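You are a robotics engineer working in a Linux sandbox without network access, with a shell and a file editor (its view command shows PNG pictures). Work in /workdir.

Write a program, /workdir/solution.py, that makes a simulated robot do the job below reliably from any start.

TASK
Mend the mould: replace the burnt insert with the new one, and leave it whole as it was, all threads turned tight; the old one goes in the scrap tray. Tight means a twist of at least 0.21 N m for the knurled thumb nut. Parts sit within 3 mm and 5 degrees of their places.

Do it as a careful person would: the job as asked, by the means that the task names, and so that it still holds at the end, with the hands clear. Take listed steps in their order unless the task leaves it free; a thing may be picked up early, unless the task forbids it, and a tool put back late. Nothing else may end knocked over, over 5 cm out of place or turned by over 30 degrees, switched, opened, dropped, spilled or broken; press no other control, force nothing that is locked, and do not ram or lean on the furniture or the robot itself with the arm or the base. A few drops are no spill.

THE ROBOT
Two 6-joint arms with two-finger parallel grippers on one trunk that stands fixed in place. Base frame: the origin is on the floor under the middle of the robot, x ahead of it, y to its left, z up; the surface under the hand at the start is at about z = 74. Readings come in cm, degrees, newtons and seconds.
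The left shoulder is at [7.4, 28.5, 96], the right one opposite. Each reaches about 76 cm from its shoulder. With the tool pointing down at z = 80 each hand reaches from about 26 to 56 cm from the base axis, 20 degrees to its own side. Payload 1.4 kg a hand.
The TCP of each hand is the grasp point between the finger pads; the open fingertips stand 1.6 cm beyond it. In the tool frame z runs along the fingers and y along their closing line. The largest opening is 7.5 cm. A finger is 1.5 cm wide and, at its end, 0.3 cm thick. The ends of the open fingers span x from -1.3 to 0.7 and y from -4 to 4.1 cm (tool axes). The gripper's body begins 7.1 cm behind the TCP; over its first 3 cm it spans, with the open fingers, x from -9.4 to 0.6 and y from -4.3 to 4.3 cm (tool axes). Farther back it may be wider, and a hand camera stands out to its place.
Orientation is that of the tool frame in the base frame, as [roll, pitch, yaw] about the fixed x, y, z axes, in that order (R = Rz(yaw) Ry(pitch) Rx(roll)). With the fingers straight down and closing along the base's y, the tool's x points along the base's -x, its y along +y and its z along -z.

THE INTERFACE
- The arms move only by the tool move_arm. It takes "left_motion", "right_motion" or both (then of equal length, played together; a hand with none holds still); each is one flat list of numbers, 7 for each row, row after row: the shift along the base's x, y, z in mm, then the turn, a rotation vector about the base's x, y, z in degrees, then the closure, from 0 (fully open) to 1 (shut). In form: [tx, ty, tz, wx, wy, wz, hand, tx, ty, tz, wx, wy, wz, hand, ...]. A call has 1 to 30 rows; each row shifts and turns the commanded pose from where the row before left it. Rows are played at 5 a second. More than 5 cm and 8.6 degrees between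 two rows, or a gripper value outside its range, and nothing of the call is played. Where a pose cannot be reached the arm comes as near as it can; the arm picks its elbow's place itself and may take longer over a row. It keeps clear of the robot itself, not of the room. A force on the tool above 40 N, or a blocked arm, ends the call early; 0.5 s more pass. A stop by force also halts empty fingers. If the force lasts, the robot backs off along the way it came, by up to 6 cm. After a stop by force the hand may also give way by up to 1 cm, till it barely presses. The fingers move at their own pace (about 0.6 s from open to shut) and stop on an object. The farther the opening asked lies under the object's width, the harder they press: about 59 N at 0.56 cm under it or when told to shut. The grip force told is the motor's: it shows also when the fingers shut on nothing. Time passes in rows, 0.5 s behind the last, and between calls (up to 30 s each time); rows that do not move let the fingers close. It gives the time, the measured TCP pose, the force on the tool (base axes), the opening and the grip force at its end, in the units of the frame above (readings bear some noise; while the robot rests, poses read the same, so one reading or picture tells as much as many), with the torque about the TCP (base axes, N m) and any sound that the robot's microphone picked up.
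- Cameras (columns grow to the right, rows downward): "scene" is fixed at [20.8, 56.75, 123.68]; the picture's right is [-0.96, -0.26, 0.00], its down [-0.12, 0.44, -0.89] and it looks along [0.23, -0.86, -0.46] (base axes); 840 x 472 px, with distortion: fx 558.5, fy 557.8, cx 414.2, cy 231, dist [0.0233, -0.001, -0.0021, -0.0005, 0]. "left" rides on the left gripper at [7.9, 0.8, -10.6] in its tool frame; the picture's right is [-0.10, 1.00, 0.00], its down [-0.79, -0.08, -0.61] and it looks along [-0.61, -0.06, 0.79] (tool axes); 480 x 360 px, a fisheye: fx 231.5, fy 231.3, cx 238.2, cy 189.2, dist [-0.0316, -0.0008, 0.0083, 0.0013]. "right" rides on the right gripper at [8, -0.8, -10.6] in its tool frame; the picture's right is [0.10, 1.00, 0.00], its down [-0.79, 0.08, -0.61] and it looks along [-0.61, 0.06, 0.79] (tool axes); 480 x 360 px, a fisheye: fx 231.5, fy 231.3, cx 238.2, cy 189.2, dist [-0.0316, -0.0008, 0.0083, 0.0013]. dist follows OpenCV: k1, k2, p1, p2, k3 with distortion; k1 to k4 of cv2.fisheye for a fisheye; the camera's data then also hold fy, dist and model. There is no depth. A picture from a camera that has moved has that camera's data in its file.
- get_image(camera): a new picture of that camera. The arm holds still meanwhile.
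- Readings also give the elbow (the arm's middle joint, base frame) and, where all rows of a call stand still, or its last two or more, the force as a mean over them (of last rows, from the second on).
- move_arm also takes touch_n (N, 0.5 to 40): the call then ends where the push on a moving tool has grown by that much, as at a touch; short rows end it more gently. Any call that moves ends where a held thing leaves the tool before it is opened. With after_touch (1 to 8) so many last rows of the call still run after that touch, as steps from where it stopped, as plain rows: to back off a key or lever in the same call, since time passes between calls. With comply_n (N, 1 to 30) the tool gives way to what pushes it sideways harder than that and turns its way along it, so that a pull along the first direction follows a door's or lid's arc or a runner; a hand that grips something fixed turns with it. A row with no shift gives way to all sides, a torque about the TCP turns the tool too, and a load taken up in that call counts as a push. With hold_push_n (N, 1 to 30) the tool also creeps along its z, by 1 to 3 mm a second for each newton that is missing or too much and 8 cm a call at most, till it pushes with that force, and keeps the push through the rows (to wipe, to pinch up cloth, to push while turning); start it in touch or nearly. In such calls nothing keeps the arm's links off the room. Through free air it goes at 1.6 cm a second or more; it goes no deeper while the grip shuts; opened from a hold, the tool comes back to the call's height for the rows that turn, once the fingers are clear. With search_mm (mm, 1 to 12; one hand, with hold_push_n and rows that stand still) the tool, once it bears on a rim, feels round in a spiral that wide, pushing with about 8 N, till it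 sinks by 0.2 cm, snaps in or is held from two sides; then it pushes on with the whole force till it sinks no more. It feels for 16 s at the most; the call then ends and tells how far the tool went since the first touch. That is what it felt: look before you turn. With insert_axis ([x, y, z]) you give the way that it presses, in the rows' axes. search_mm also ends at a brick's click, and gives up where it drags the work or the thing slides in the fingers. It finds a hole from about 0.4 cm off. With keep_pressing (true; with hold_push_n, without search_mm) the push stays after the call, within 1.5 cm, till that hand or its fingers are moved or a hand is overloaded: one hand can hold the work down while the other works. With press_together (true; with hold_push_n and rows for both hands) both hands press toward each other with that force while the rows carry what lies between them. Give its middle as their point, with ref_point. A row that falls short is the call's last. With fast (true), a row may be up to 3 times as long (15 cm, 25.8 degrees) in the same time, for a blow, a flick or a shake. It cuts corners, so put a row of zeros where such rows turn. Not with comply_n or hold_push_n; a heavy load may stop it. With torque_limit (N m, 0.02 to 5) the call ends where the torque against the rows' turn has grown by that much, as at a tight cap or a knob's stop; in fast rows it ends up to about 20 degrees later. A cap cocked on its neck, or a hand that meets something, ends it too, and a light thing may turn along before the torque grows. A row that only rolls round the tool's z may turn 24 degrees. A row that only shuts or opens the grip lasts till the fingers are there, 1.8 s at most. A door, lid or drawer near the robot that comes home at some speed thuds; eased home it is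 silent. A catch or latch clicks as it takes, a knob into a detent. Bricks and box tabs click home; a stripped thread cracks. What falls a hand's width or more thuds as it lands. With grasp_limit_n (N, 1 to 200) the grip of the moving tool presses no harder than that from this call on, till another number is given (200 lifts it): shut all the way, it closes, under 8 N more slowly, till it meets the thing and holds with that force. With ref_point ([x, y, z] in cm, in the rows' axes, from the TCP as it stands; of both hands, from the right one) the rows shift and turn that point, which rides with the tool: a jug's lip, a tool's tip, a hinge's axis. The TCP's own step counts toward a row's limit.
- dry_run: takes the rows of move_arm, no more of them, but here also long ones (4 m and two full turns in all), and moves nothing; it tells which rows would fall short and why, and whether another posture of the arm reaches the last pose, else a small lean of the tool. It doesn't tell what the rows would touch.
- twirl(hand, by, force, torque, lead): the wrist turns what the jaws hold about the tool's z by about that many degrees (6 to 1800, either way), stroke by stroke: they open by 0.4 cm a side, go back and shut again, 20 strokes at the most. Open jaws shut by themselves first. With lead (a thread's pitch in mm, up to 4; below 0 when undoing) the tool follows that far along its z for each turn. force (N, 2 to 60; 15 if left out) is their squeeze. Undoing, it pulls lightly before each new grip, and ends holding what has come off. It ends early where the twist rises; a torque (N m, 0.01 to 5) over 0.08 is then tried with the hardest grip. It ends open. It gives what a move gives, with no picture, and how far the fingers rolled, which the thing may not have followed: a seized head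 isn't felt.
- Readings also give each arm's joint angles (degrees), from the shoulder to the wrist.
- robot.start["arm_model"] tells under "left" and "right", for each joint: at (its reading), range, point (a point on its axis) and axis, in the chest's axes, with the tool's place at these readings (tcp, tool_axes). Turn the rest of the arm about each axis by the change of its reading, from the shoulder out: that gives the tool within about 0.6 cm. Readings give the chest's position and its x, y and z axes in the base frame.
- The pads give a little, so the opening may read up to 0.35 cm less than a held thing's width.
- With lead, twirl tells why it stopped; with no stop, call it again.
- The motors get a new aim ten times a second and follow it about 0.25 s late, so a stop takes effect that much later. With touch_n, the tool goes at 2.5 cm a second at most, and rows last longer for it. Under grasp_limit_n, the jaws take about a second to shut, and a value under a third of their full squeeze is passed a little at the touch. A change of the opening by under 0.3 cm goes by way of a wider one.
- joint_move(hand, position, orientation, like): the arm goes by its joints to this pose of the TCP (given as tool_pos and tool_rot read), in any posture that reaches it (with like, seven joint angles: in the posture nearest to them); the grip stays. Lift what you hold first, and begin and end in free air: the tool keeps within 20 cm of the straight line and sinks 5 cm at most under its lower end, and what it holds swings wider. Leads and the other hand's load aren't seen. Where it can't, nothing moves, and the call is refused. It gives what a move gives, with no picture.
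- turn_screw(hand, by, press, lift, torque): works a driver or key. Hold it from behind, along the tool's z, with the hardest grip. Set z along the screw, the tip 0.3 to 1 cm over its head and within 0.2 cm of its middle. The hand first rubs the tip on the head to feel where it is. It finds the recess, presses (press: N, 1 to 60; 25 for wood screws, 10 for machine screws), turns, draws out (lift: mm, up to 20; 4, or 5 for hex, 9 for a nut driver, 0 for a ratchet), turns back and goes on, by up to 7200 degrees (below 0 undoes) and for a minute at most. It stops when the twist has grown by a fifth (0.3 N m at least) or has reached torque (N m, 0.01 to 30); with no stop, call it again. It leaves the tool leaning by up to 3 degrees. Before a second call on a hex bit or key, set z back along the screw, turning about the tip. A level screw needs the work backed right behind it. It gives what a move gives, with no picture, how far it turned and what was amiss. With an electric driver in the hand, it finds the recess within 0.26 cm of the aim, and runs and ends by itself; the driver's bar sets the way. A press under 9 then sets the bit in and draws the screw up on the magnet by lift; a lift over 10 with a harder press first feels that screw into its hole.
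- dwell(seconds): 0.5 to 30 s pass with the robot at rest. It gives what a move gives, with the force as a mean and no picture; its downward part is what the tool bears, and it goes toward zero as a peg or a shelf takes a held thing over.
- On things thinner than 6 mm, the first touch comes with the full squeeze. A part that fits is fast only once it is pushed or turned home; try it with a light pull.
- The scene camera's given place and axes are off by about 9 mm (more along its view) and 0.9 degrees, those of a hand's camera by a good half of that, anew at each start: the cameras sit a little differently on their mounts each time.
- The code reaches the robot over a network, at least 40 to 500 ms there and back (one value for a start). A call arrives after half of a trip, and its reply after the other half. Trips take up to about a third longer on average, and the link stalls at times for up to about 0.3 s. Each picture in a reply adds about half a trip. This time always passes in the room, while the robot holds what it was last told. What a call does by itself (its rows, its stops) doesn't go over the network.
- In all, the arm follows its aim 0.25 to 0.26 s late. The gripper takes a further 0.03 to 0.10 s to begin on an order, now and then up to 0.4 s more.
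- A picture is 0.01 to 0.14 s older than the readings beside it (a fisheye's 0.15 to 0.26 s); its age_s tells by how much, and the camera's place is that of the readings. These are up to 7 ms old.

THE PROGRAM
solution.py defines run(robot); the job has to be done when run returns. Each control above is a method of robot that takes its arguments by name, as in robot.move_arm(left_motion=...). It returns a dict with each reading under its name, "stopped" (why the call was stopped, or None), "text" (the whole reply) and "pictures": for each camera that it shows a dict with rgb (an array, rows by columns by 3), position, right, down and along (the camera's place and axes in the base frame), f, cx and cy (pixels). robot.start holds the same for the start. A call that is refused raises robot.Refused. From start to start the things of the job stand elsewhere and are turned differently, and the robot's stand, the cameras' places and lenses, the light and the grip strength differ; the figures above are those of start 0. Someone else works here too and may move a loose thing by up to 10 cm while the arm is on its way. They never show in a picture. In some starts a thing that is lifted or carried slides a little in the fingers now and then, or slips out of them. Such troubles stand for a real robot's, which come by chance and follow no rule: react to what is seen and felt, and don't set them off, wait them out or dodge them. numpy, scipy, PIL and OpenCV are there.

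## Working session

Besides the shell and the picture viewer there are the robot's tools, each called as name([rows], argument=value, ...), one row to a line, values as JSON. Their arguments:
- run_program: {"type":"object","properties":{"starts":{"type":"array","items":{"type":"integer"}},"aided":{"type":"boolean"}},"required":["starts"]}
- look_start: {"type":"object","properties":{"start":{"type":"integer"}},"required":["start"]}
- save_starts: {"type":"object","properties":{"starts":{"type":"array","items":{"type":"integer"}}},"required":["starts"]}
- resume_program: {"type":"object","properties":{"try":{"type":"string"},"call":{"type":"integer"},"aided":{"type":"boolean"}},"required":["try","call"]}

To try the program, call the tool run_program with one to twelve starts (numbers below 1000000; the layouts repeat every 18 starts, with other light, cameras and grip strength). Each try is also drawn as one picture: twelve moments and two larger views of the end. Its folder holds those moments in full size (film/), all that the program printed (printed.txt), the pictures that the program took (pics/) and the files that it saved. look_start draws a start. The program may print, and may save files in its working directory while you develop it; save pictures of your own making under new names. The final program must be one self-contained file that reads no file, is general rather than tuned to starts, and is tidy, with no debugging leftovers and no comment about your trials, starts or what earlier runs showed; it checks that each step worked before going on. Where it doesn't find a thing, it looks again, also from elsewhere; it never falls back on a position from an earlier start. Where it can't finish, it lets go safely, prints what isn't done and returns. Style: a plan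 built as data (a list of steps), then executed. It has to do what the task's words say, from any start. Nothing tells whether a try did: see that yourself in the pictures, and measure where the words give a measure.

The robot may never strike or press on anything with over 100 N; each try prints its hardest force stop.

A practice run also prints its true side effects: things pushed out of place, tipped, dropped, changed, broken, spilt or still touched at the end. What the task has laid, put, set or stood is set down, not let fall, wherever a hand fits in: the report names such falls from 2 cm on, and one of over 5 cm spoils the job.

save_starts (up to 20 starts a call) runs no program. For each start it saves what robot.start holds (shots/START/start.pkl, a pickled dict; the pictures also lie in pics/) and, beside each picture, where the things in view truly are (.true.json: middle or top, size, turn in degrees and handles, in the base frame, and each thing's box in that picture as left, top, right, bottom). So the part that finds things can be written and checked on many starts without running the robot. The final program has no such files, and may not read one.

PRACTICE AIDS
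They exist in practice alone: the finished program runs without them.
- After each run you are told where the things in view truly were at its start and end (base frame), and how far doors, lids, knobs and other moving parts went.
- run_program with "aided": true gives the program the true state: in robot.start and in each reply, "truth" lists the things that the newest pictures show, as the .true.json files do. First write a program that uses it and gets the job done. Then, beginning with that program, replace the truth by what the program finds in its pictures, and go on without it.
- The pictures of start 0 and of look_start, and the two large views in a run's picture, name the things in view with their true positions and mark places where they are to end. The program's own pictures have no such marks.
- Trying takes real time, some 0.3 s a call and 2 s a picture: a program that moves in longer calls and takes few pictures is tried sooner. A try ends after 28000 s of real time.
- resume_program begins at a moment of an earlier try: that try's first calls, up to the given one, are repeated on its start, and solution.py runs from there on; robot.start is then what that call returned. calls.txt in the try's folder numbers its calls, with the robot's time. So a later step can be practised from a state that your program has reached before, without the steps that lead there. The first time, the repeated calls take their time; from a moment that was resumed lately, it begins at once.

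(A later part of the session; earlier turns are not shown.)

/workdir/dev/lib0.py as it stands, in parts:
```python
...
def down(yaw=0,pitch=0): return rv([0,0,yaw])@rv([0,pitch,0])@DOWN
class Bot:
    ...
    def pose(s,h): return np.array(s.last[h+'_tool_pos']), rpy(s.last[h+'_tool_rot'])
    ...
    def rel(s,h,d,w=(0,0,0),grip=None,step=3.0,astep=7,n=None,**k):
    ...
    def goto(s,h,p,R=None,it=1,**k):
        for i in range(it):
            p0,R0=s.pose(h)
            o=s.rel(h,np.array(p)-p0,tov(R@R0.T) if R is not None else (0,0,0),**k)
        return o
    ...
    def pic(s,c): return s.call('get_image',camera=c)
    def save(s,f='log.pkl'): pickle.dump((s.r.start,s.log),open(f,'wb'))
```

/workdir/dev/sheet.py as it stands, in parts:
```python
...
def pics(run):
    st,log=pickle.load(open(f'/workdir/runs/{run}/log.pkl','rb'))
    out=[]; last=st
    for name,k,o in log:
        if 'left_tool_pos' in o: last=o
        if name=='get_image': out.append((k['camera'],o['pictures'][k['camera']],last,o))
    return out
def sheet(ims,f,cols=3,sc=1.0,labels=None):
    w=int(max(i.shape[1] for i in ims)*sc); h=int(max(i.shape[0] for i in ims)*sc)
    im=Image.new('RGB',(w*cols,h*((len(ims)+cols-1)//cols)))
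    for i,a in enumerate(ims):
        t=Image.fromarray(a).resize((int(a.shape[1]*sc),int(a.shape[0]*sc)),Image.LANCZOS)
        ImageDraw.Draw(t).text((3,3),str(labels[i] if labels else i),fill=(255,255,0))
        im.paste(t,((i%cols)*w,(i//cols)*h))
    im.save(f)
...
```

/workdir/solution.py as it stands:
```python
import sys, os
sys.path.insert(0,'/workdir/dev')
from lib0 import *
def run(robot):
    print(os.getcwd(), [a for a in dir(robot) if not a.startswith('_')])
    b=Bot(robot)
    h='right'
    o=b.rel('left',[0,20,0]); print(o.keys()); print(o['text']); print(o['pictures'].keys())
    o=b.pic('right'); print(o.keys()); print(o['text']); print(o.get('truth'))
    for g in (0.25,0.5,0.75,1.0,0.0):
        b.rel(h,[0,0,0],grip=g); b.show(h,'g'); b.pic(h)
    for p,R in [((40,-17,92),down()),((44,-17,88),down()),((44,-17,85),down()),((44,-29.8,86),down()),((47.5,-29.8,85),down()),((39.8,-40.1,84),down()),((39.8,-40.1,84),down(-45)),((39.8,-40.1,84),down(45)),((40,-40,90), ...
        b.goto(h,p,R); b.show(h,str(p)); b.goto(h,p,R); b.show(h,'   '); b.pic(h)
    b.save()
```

```bash
cd /workdir
cat > dev/vis0.py <<'EOF'
import numpy as np, cv2
from scipy.spatial.transform import Rotation as Rot
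from scipy.optimize import least_squares
def rv(v): return Rot.from_rotvec(v, degrees=True).as_matrix()
def tov(R): return Rot.from_matrix(R).as_rotvec(degrees=True)
def frame(p=(0,0,0),R=None):
    T=np.eye(4); T[:3,3]=p
    if R is not None: T[:3,:3]=R
    return T
def inv(T): return frame(-T[:3,:3].T@T[:3,3],T[:3,:3].T)
def ap(T,P): return np.asarray(P,float)@T[:3,:3].T+T[:3,3]
def six(x): return frame(x[:3],rv(x[3:6]))
def unsix(T): return np.r_[T[:3,3],tov(T[:3,:3])]
def tool(o,h): return frame(o[h+'_tool_pos'],Rot.from_euler('xyz',o[h+'_tool_rot'],degrees=True).as_matrix())
class View:
    def __init__(s,pic):
        s.rgb=pic['rgb']; s.im=s.rgb.astype(np.float32)
        u,_,vt=np.linalg.svd(np.c_[pic['right'],pic['down'],pic['along']])
        s.T=frame(pic['position'],u@vt)
        s.f=np.array([pic['f'],pic.get('fy',pic['f'])]); s.c=np.array([pic['cx'],pic['cy']]); s.k=np.array(pic['dist']); s.fish=pic['model']=='fisheye'
    def project(s,P):
        P=np.atleast_2d(P); k=s.k
        if s.fish:
            r=np.hypot(P[:,0],P[:,1])+1e-9; t=np.arctan2(r,P[:,2]); t2=t*t
            return P[:,:2]*(t*(1+t2*(k[0]+t2*(k[1]+t2*(k[2]+t2*k[3]))))/r)[:,None]*s.f+s.c
        x,y=P[:,0]/P[:,2],P[:,1]/P[:,2]; r=x*x+y*y; g=1+r*(k[0]+r*(k[1]+r*k[4]))
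        return np.c_[x*g+2*k[2]*x*y+k[3]*(r+2*x*x),y*g+k[2]*(r+2*y*y)+2*k[3]*x*y]*s.f+s.c
    def rays(s,uv):
        d=(np.atleast_2d(uv)-s.c)/s.f; k=s.k
        if s.fish:
            r=np.hypot(*d.T)+1e-9; t=r.copy()
            for i in range(8): t2=t*t; t=r/(1+t2*(k[0]+t2*(k[1]+t2*(k[2]+t2*k[3]))))
            return np.c_[d*(np.sin(t)/r)[:,None],np.cos(t)]
        p=np.c_[d,np.ones(len(d))]
        for i in range(6): p[:,:2]+=d-(s.project(p)-s.c)/s.f
        return p/np.linalg.norm(p,axis=1)[:,None]
    def onplane(s,T,uv,z):
        d=s.rays(uv)@T[:3,:3].T
        return T[:3,3]+d*((z-T[2,3])/d[:,2])[:,None]
    def sample(s,uv,im=None):
        uv=uv.astype(np.float32)
        return cv2.remap(s.im if im is None else im,uv[...,0],uv[...,1],cv2.INTER_CUBIC,borderMode=cv2.BORDER_REPLICATE)
def search(v,uv,n,reach):
    t=np.c_[-n[:,1],n[:,0]]; s=np.arange(-reach-1,reach+1.01,.5)
    prof=sum(v.sample(uv[:,None]+s[None,:,None]*n[:,None]+a*t[:,None]) for a in(-1,0,1))/3
    g=np.linalg.norm(prof[:,2:]-prof[:,:-2],axis=2); s=s[1:-1]
    pk=(g[:,1:-1]>=g[:,2:])&(g[:,1:-1]>g[:,:-2])
    sc=np.sqrt(g[:,1:-1])*pk*np.exp(-(s[1:-1]/reach)**2)
    j=sc.argmax(1)+1; i=np.arange(len(uv)); a,b,c=g[i,j-1],g[i,j],g[i,j+1]
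    return s[j]+.25*(a-c)/np.minimum(a-2*b+c,-1e-6), b*(sc.max(1)>0)
def seg(a,b,n,m=.08):
    a,b=np.array(a,float),np.array(b,float); t=np.linspace(m,1-m,n)[:,None]
    return np.c_[a+(b-a)*t,np.tile((b-a)/np.linalg.norm(b-a),(n,1))]
def circ(c,r,n):
    a=np.arange(n)*2*np.pi/n; z=0*a
    return np.c_[np.c_[r*np.cos(a),r*np.sin(a),z]+c,-np.sin(a),np.cos(a),z]
def rect(x0,x1,y0,y1,z,nx,ny):
    return np.vstack([seg((x0,y0,z),(x1,y0,z),nx),seg((x1,y0,z),(x1,y1,z),ny),seg((x1,y1,z),(x0,y1,z),nx),seg((x0,y1,z),(x0,y0,z),ny)])
def hidden(P,eye,boxes):
    d=eye-P; d=np.where(np.abs(d)<1e-9,1e-9,d); B=np.array(boxes,float)
    lo=(B[None,:,0::2]+.03-P[:,None])/d[:,None]; hi=(B[None,:,1::2]-.03-P[:,None])/d[:,None]
    t0=np.minimum(lo,hi).max(2); t1=np.maximum(lo,hi).min(2)
    return ((t0<t1)&(t1>0)&(t0<1)).any(1)
def uvn(v,Tco,E):
    uv=v.project(ap(Tco,E[:,:3])); t=v.project(ap(Tco,E[:,:3]+.01*E[:,3:6]))-uv; t/=np.linalg.norm(t,axis=1)[:,None]+1e-12
    return uv,np.c_[t[:,1],-t[:,0]]
def draw(v,uvs,box=None,sc=4,cols=[(0,255,0),(255,0,0),(255,255,0),(0,255,255)],gam=1):
    x0,y0,x1,y1=box or (0,0,v.rgb.shape[1],v.rgb.shape[0])
    im=cv2.resize((255*(v.rgb[y0:y1,x0:x1]/255)**gam).astype(np.uint8),None,fx=sc,fy=sc,interpolation=cv2.INTER_CUBIC)
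    for uv,c in zip(uvs,cols):
        for p in uv:
            if np.abs(p).max()<2000: cv2.circle(im,tuple(int(round(a*16)) for a in (p-[x0,y0]+.5)*sc-.5),20,c,-1,cv2.LINE_AA,4)
    return im
EOF
cat > dev/m1.py <<'EOF'
from vis0 import *; from sheet import *
np.set_printoptions(precision=2,suppress=True,linewidth=160)
P=pics('002_start0')
M=frame((47.5,-17,74))
v=View(P[10][1])
z=lambda x,y:(np.array([x,y])+.5)/3.8-.5+[200,30]
pts=[((-5.4,-9.1,6),z(391,181)),((-5.4,-5.9,6),z(551,217)),((0,-12.8,7.2),z(150,447)),((5.4,1.6,6),z(657,683)),((5.4,-1.6,6),z(567,677)),((5.4,9.1,6),z(836,693)),((5.4,5.9,6),z(769,689)),((-5.4,1.6,6),z(822,311)),((-1.65,-14.6,5.1),z(70,320))]
X=np.array([p[0] for p in pts]); U=np.array([p[1] for p in pts])
T0=inv(M)@v.T
r=least_squares(lambda x:(v.project(ap(inv(T0@six(x)),X))-U).ravel(),np.zeros(6)); print(r.x,r.fun)
T=T0@six(r.x)
for n,uv,zs in[('ins in',z(357,358),[6]),('ins in',z(509,386),[6]),('hole',z(463,252),[6]),('holeL',z(433,250),[6]),('slot',z(396,293),[6]),('slot',z(497,362),[6]),('rib',z(398,481),[8.3]),('rib',z(393,522),[8.3]),('rib',z(934,610),[8.3]),('ribfoot',z(370,412),[5.1]),
  ('plate',z(80,33),[1,1.5,2]),('plate',z(42,590),[1,1.5,2]),('screw',z(149,107),[1.5,2,2.5]),('screw',z(102,562),[1.5,2,2.5]),('block',z(265,123),[3,3.5,4]),('block',z(193,605),[3,3.5,4]),('ped',z(70,296),[4.3]),('ped',z(240,305),[4.3]),('pocket',z(346,152),[3,3.5,4]),('pocket',z(538,194),[3,3.5,4]),('nut',z(73,440),[7.2])]:
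    print(n,[v.onplane(T,uv,q)[0] for q in zs])
EOF
cd dev; python3 m1.py
```

```text
[ 0.04  0.56  0.47  1.08 -1.16 -1.04] [-0.13 -0.25 -0.44  0.08  0.21  0.42  1.28 -0.17 -0.04 -0.52 -0.9   0.46 -0.35  0.31  0.31 -0.14  0.   -0.12]
ins in [array([-1.85, -9.07,  6.  ])]
ins in [array([-1.82, -5.83,  6.  ])]
hole [array([-4.32, -7.47,  6.  ])]
holeL [array([-4.24, -8.05,  6.  ])]
slot [array([-3.27, -8.59,  6.  ])]
slot [array([-2.27, -6.23,  6.  ])]
rib [array([-0.48, -8.46,  8.3 ])]
rib [array([ 0.36, -8.34,  8.3 ])]
rib [array([0.45, 8.16, 8.3 ])]
ribfoot [array([-0.4 , -8.31,  5.1 ])]
plate [array([ -7.42, -15.25,   1.  ]), array([ -7.41, -15.2 ,   1.5 ]), array([ -7.41, -15.15,   2.  ])]
plate [array([  7.96, -15.31,   1.  ]), array([  7.6 , -15.26,   1.5 ]), array([  7.23, -15.21,   2.  ])]
screw [array([ -5.78, -13.54,   1.5 ]), array([ -5.82, -13.53,   2.  ]), array([ -5.85, -13.52,   2.5 ])]
screw [array([  6.45, -13.62,   1.5 ]), array([  6.11, -13.61,   2.  ]), array([  5.77, -13.6 ,   2.5 ])]
block [array([ -5.84, -11.13,   3.  ]), array([ -5.88, -11.18,   3.5 ]), array([ -5.91, -11.24,   4.  ])]
block [array([  6.52, -11.11,   3.  ]), array([  6.16, -11.17,   3.5 ]), array([  5.79, -11.22,   4.  ])]
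ped [array([ -1.9, -14.7,   4.3])]
ped [array([ -2.08, -11.25,   4.3 ])]
pocket [array([-5.5 , -9.36,  3.  ]), array([-5.54, -9.47,  3.5 ]), array([-5.59, -9.57,  4.  ])]
pocket [array([-5.53, -4.9 ,  3.  ]), array([-5.57, -5.12,  3.5 ]), array([-5.61, -5.35,  4.  ])]
nut [array([ -0.03, -14.23,   7.2 ])]
```

```bash
cd /workdir/dev; cat > m2.py <<'EOF'
from vis0 import *; from sheet import *
import sys
np.set_printoptions(precision=2,suppress=True,linewidth=160)
G=dict(iw=1.6,io=5.4,ii=1.8,iz=6.0,hx=4.3,hr=.58,s0=2.25,s1=3.3,sw=1.2,bw=1.65,bl=14.6,bz=5.1,rw=.45,rl=8.3,rz=8.3,px=7.4,py=15.25,pz=1.8,sx=5.85,sy=13.6,sz=2.4,sr=.25,kx=5.9,ky=11.2,kz=3.8,ex=2.0,ey=14.7,ez=4.3,nr=1.42,nz=7.2,nh=.4)
def model(g):
    g=type('g',(),g); E=[];B=[]
    for sx in(-1,1):
        for y in(-7.5,0,7.5):
            x0,x1=sorted((sx*g.ii,sx*g.io)); B.append([x0,x1,y-g.iw,y+g.iw,2,g.iz])
            if sx<0 and y==0: continue
            E+=[rect(x0,x1,y-g.iw,y+g.iw,g.iz,5,5),circ((sx*g.hx,y,g.iz),g.hr,8),rect(sx*g.s0,sx*g.s1,y-g.sw,y+g.sw,g.iz,1,3)]
        for sy in(-1,1): E+=[circ((sx*g.sx,sy*g.sy,g.sz),g.sr,6)]
        E+=[circ((0,sx*12.8,g.nz),g.nr,20),circ((0,sx*12.8,g.nz),g.nh,8)]; B.append([-1.1,1.1,sx*12.8-1.1,sx*12.8+1.1,5,g.nz])
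        E+=[seg((-g.ex,sx*g.ey,g.ez),(g.ex,sx*g.ey,g.ez),5)]+[seg((q*g.ex,sx*g.ky,g.ez),(q*g.ex,sx*g.ey,g.ez),5) for q in(-1,1)]
    E+=[rect(-g.bw,g.bw,-g.bl,g.bl,g.bz,5,30),rect(-g.rw,g.rw,-g.rl,g.rl,g.rz,2,16),rect(-g.px,g.px,-g.py,g.py,g.pz,15,30),rect(-g.kx,g.kx,-g.ky,g.ky,g.kz,14,24)]
    B+=[[-g.bw,g.bw,-g.bl,g.bl,4.3,g.bz],[-g.rw,g.rw,-g.rl,g.rl,5,g.rz],[-g.px,g.px,-g.py,g.py,0,g.pz],[-g.kx,g.kx,-g.ky,g.ky,0,g.kz],[-g.ex,g.ex,-g.ey,g.ey,0,g.ez]]
    return np.vstack(E),B
def fmask(v):
    m=np.zeros((360,480),np.uint8)
    cv2.fillPoly(m,[np.array([(181,150),(172,290),(295,290),(297,162),(312,162),(395,265),(395,360),(70,360),(70,265),(168,150)])],1)
    yy,xx=np.mgrid[:360,:480]; m[np.hypot(xx-v.c[0],yy-v.c[1])>235]=1; m[:3]=1;m[:,:3]=1;m[:,-3:]=1
    return m
def free(m,uv):
    u=np.round(uv).astype(int); ok=(u[:,0]>=0)&(u[:,0]<480)&(u[:,1]>=0)&(u[:,1]<360); u[~ok]=0
    return ok&(m[u[:,1],u[:,0]]==0)
def coarse(v,T,E,B,m):
    g=cv2.GaussianBlur(v.im,(0,0),1.0); gx=cv2.Sobel(g,-1,1,0)/8; gy=cv2.Sobel(g,-1,0,1)/8
    E=E[~hidden(E[:,:3],T[:3,3],B)]; best=(-1,)
    for c in np.arange(-3,3.1,1.5):
      for a in np.arange(-4,4.1,.5):
        for b in np.arange(-4,4.1,.5):
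            T1=T@six([0,0,0,a,b,c]); uv,n=uvn(v,inv(T1),E); k=free(m,uv); u=np.round(uv[k]).astype(int)
            s=np.sqrt(np.linalg.norm(gx[u[:,1],u[:,0]]*n[k,:1]+gy[u[:,1],u[:,0]]*n[k,1:],axis=1)).mean()
            if s>best[0]: best=(s,T1)
    return best[1]
def corr(v,T,E,B,m,reach):
    uv,n=uvn(v,inv(T),E); k=np.where(free(m,uv)&~hidden(E[:,:3],T[:3,3],B))[0]
    d,g=search(v,uv[k],n[k],reach); ok=g>5; k=k[ok]
    return k,uv[k]+d[ok,None]*n[k],n[k]
if __name__=='__main__':
    P=pics('002_start0'); M=frame((47.5,-17,74)); idx=[6,7,8,9,10,12,15,16,17,18]
    V=[View(P[i][1]) for i in idx]; m=fmask(V[0]); E,B=model(G)
    Ts=[coarse(v,inv(M)@v.T,E,B,m) for v in V]
    for it,reach in enumerate([4,3,2,2,2,1.5,1.5]):
        E,B=model(G); C=[corr(v,T,E,B,m,reach) for v,T in zip(V,Ts)]
        keys=[k for k in G if k not in('iz',)] if it>2 else []
        def res(x):
            g=dict(G); g.update({k:G[k]+d for k,d in zip(keys,x[6*len(V):])}); E=model(g)[0]
            return np.concatenate([((v.project(ap(inv(T@six(x[6*i:6*i+6])),E[k,:3]))-u)*n).sum(1) for i,(v,T,(k,u,n)) in enumerate(zip(V,Ts,C))])
        r=least_squares(res,np.zeros(6*len(V)+len(keys)),loss='cauchy',f_scale=.4,max_nfev=12)
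        Ts=[T@six(r.x[6*i:6*i+6]) for i,T in enumerate(Ts)]
        for k,d in zip(keys,r.x[6*len(V):]): G[k]+=d
        print(reach,np.median(np.abs(r.fun)))
    print({k:round(float(x),2) for k,x in G.items()})
    for i,v,T in zip(idx,V,Ts):
        Tt=tool(P[i][2],'right'); true=M@T@inv(v.T)@Tt
        print(i,true[:3,3]-Tt[:3,3],tov(true[:3,:3]@Tt[:3,:3].T))
    E,B=model(G)
    sheet([draw(V[j],[uvn(V[j],inv(Ts[j]),E[~hidden(E[:,:3],Ts[j][:3,3],B)])[0]],b,3) for j,b in[(4,(190,20,480,230)),(6,(100,60,390,270)),(2,(70,50,360,260)),(5,(190,0,480,210))]],'/tmp/s.png',2)
EOF
time python3 m2.py
```

```text
4 0.34162425554851505
3 0.2829467076316889
2 0.28408942374445345
2 0.18387722794262326
2 0.17174818333386843
1.5 0.17299734831107305
1.5 0.17170288782667248
{'iw': 1.62, 'io': 5.39, 'ii': 1.8, 'iz': 6.0, 'hx': 4.29, 'hr': 0.57, 's0': 2.2, 's1': 3.31, 'sw': 1.19, 'bw': 1.65, 'bl': 14.62, 'bz': 5.07, 'rw': 0.57, 'rl': 8.44, 'rz': 8.26, 'px': 7.4, 'py': 15.18, 'pz': 1.94, 'sx': 5.79, 'sy': 13.51, 'sz': 2.56, 'sr': 0.22, 'kx': 5.88, 'ky': 11.21, 'kz': 4.02, 'ex': 2.0, 'ey': 14.76, 'ez': 4.26, 'nr': 1.41, 'nz': 7.18, 'nh': 0.41}
6 [ 0.59 -0.25 -0.27] [-1.73 -0.15  0.29]
7 [ 0.53 -0.06 -0.27] [-1.79 -0.04  0.58]
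8 [ 0.56 -0.08 -0.26] [-1.85 -0.15  0.57]
9 [ 0.52 -0.03 -0.26] [-1.66  0.67  0.56]
10 [ 0.54 -0.17 -0.21] [-1.57  0.59  0.32]
12 [ 0.32 -0.21 -0.37] [-0.99  0.84  0.66]
15 [0.23 0.44 0.14] [-2.69  0.21  0.57]
16 [ 0.2   0.37 -0.06] [-2.86 -0.3   0.54]
17 [ 0.61 -0.05 -0.3 ] [-1.83  0.12  0.62]
18 [ 0.68 -0.22 -0.34] [-1.85 -0.3   0.28]
real	0m27.872s
user	0m33.293s
sys	0m0.264s
```

View /tmp/s.png

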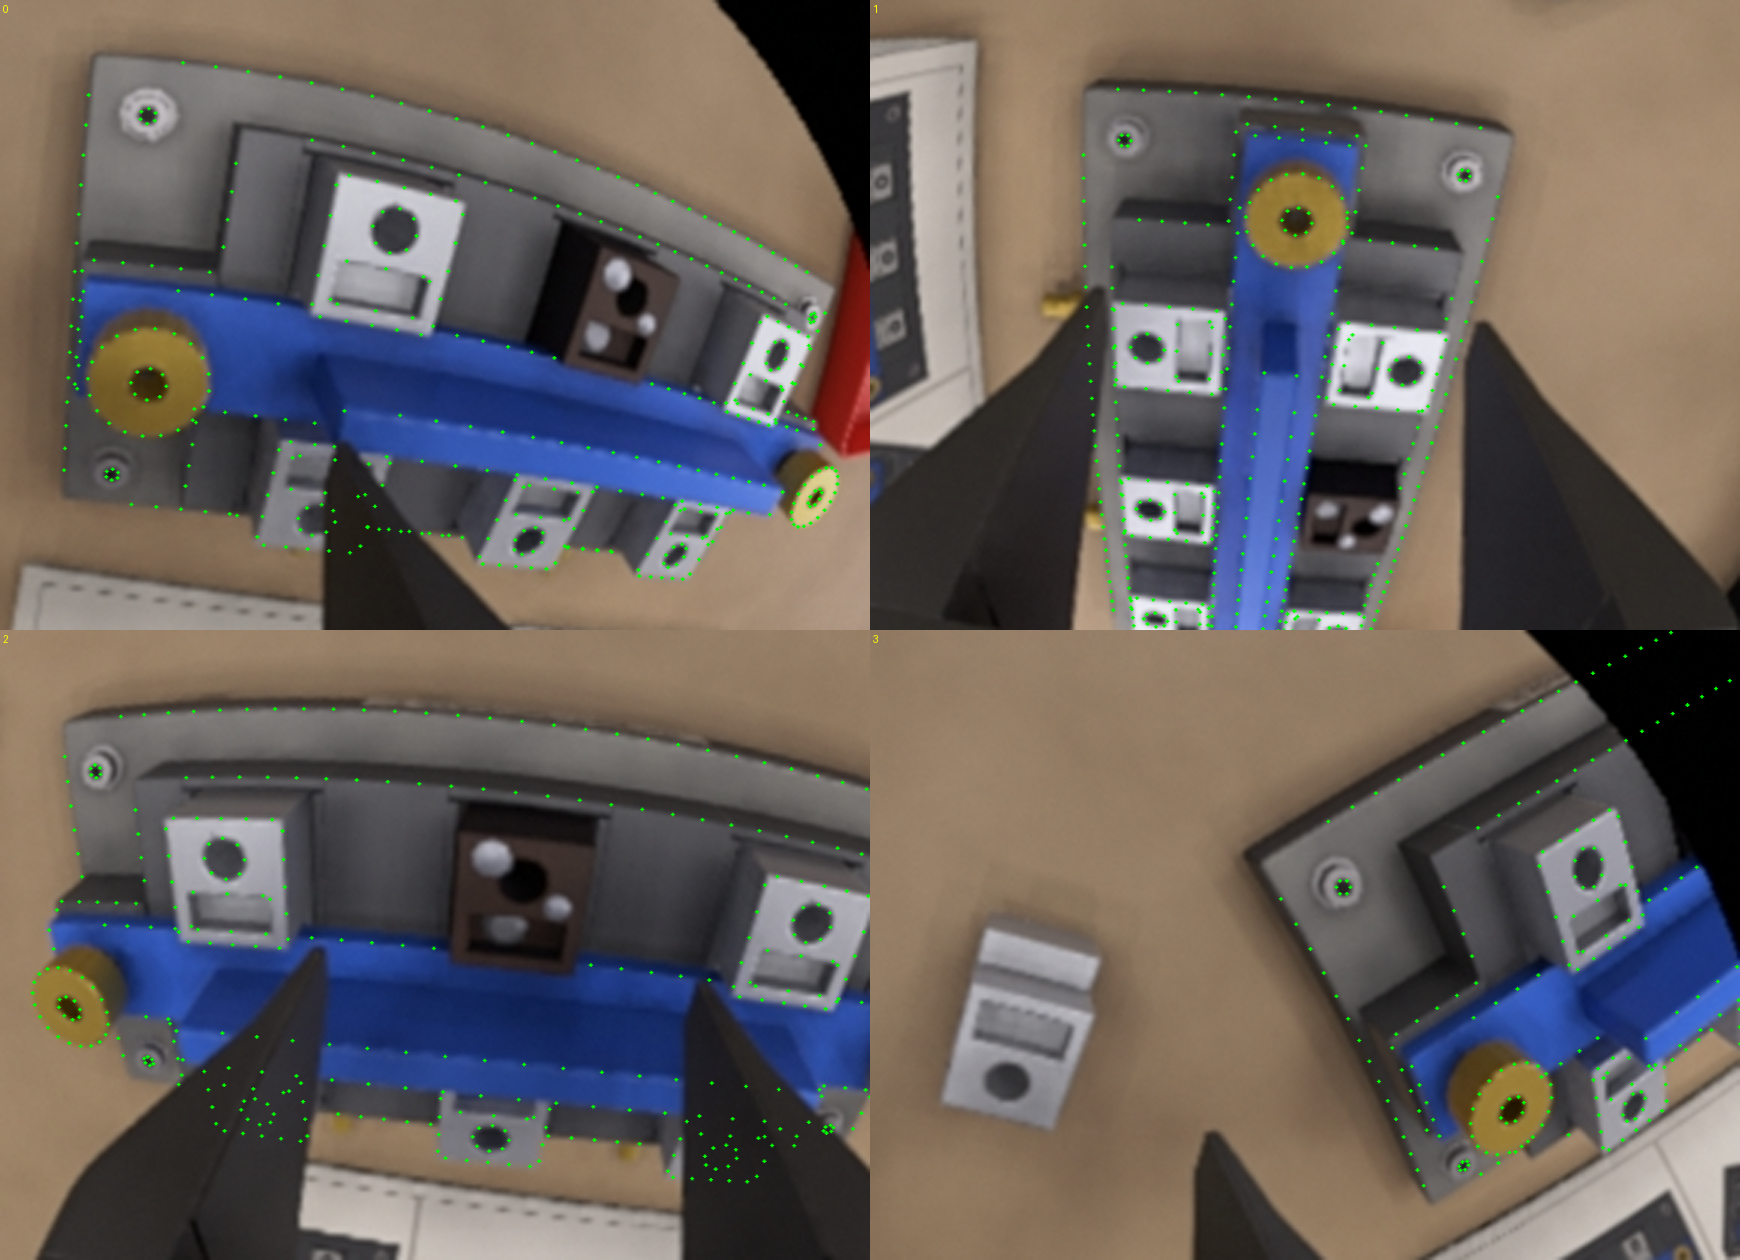

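```bash
cd /workdir/dev
cat > f1.py <<'EOF'
from vis0 import *; from sheet import *
np.set_printoptions(precision=2,suppress=True,linewidth=160)
P=pics('002_start0')
ims=[]
for i in (11,4):
    v=View(P[i][1]); 
    im=draw(v,[],(60,140,400,330),5,gam=.5)
    for x in range(60,400,20): cv2.putText(im,str(x),(int((x-60+.5)*5),12),0,.45,(255,255,0)); cv2.line(im,(int((x-60+.5)*5),0),(int((x-60+.5)*5),20),(255,255,0))
    for y in range(140,330,20): cv2.putText(im,str(y),(0,int((y-140+.5)*5)),0,.45,(255,255,0)); cv2.line(im,(0,int((y-140+.5)*5)),(20,int((y-140+.5)*5)),(255,255,0))
    ims.append(im)
    print(inv(tool(P[i][2],'right'))@v.T)
sheet(ims,'/tmp/s.png',1)
EOF
python3 f1.py
```

```text
[[  0.1   -0.79  -0.61   7.95]
 [  1.     0.08   0.06  -0.7 ]
 [ -0.    -0.61   0.79 -10.53]
 [  0.     0.     0.     1.  ]]
[[  0.1   -0.79  -0.61   7.95]
 [  1.     0.08   0.06  -0.71]
 [  0.    -0.61   0.79 -10.54]
 [  0.     0.     0.     1.  ]]
```

View /tmp/s.png

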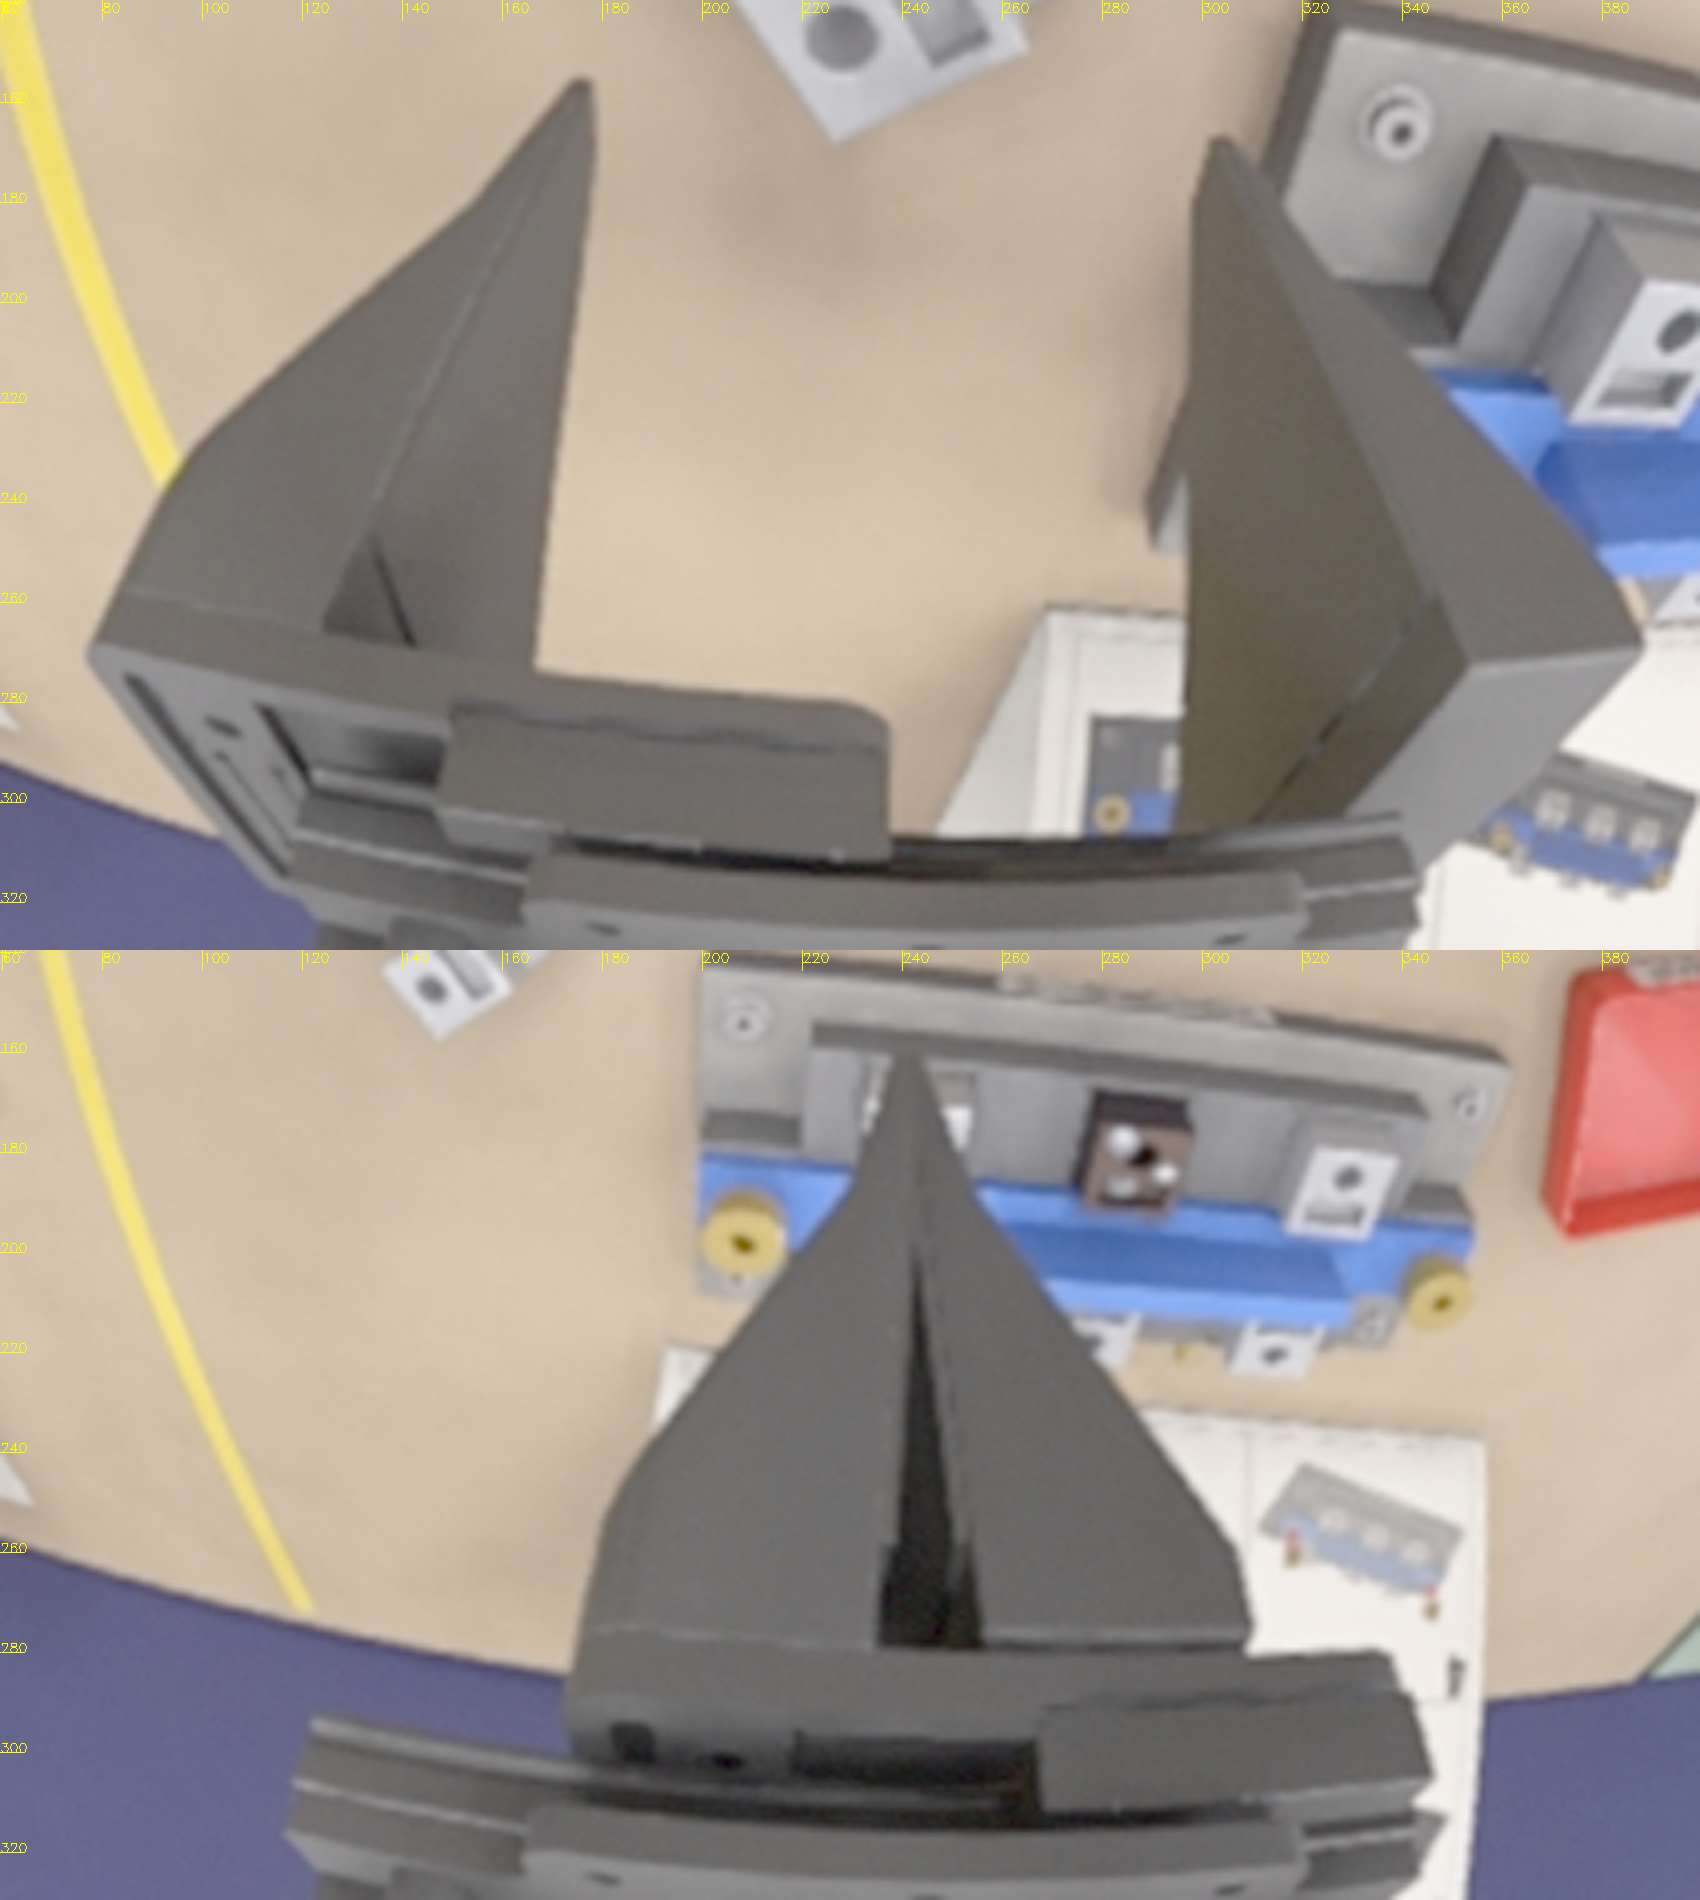

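```bash
cd /workdir; cat > solution.py <<'EOF'
import sys, os
sys.path.insert(0,'/workdir/dev')
from lib0 import *
def run(robot):
    b=Bot(robot)
    bar=[t for t in robot.start['truth'] if t['name']=='clamp bar'][0]['centre']
    mx,my=bar[:2]
    for h,sg in(('right',-1),('left',1)):
        b.goto(h,(27,sg*32,98),down())
    for h,sg in(('right',-1),('left',1)):
        b.goto(h,(24,sg*32,88),down(0,20))
        for g in (0.0,0.33,0.62,0.97):
            b.rel(h,[0,0,0],grip=g); b.pic(h)
        b.rel(h,[0,0,0],grip=0)
        b.goto(h,(27,sg*32,95),down())
        if h=='right': poses=[((mx-8,my-8,92),0,0),((mx-4,my-2,86),20,-10),((mx-2,my-12,86),0,-20),((mx-2,my-12,86),50,-20),((mx-2,my-12,86),-40,-20),((mx-2,my-12,86),0,0),((mx,my-4,88),90,0)]
        else: poses=[((mx-12,my+20,92),-30,0),((mx-8,my+14,87),-30,-20),((mx-6,my+14,87),-70,-20),((mx-6,my+14,87),10,-20)]
        for p,y,t in poses:
            b.goto(h,p,down(y,t)); b.pic(h)
        b.goto(h,(mx-10,my+sg*14,92),down(0,0))
        if h=='right':
            for ax in range(3):
                p0=b.pose(h)[0]; out=[]
                for s in [1]*10+[-1]*14:
                    d=np.zeros(3); d[ax]=.07*s
                    b.rel(h,d); out.append(round((b.pose(h)[0]-p0)[ax]*10,1))
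                print(ax,[float(x) for x in out])
        b.goto(h,(27,sg*32,98),down())
    b.save()
EOF
```

```text
(no output)
```

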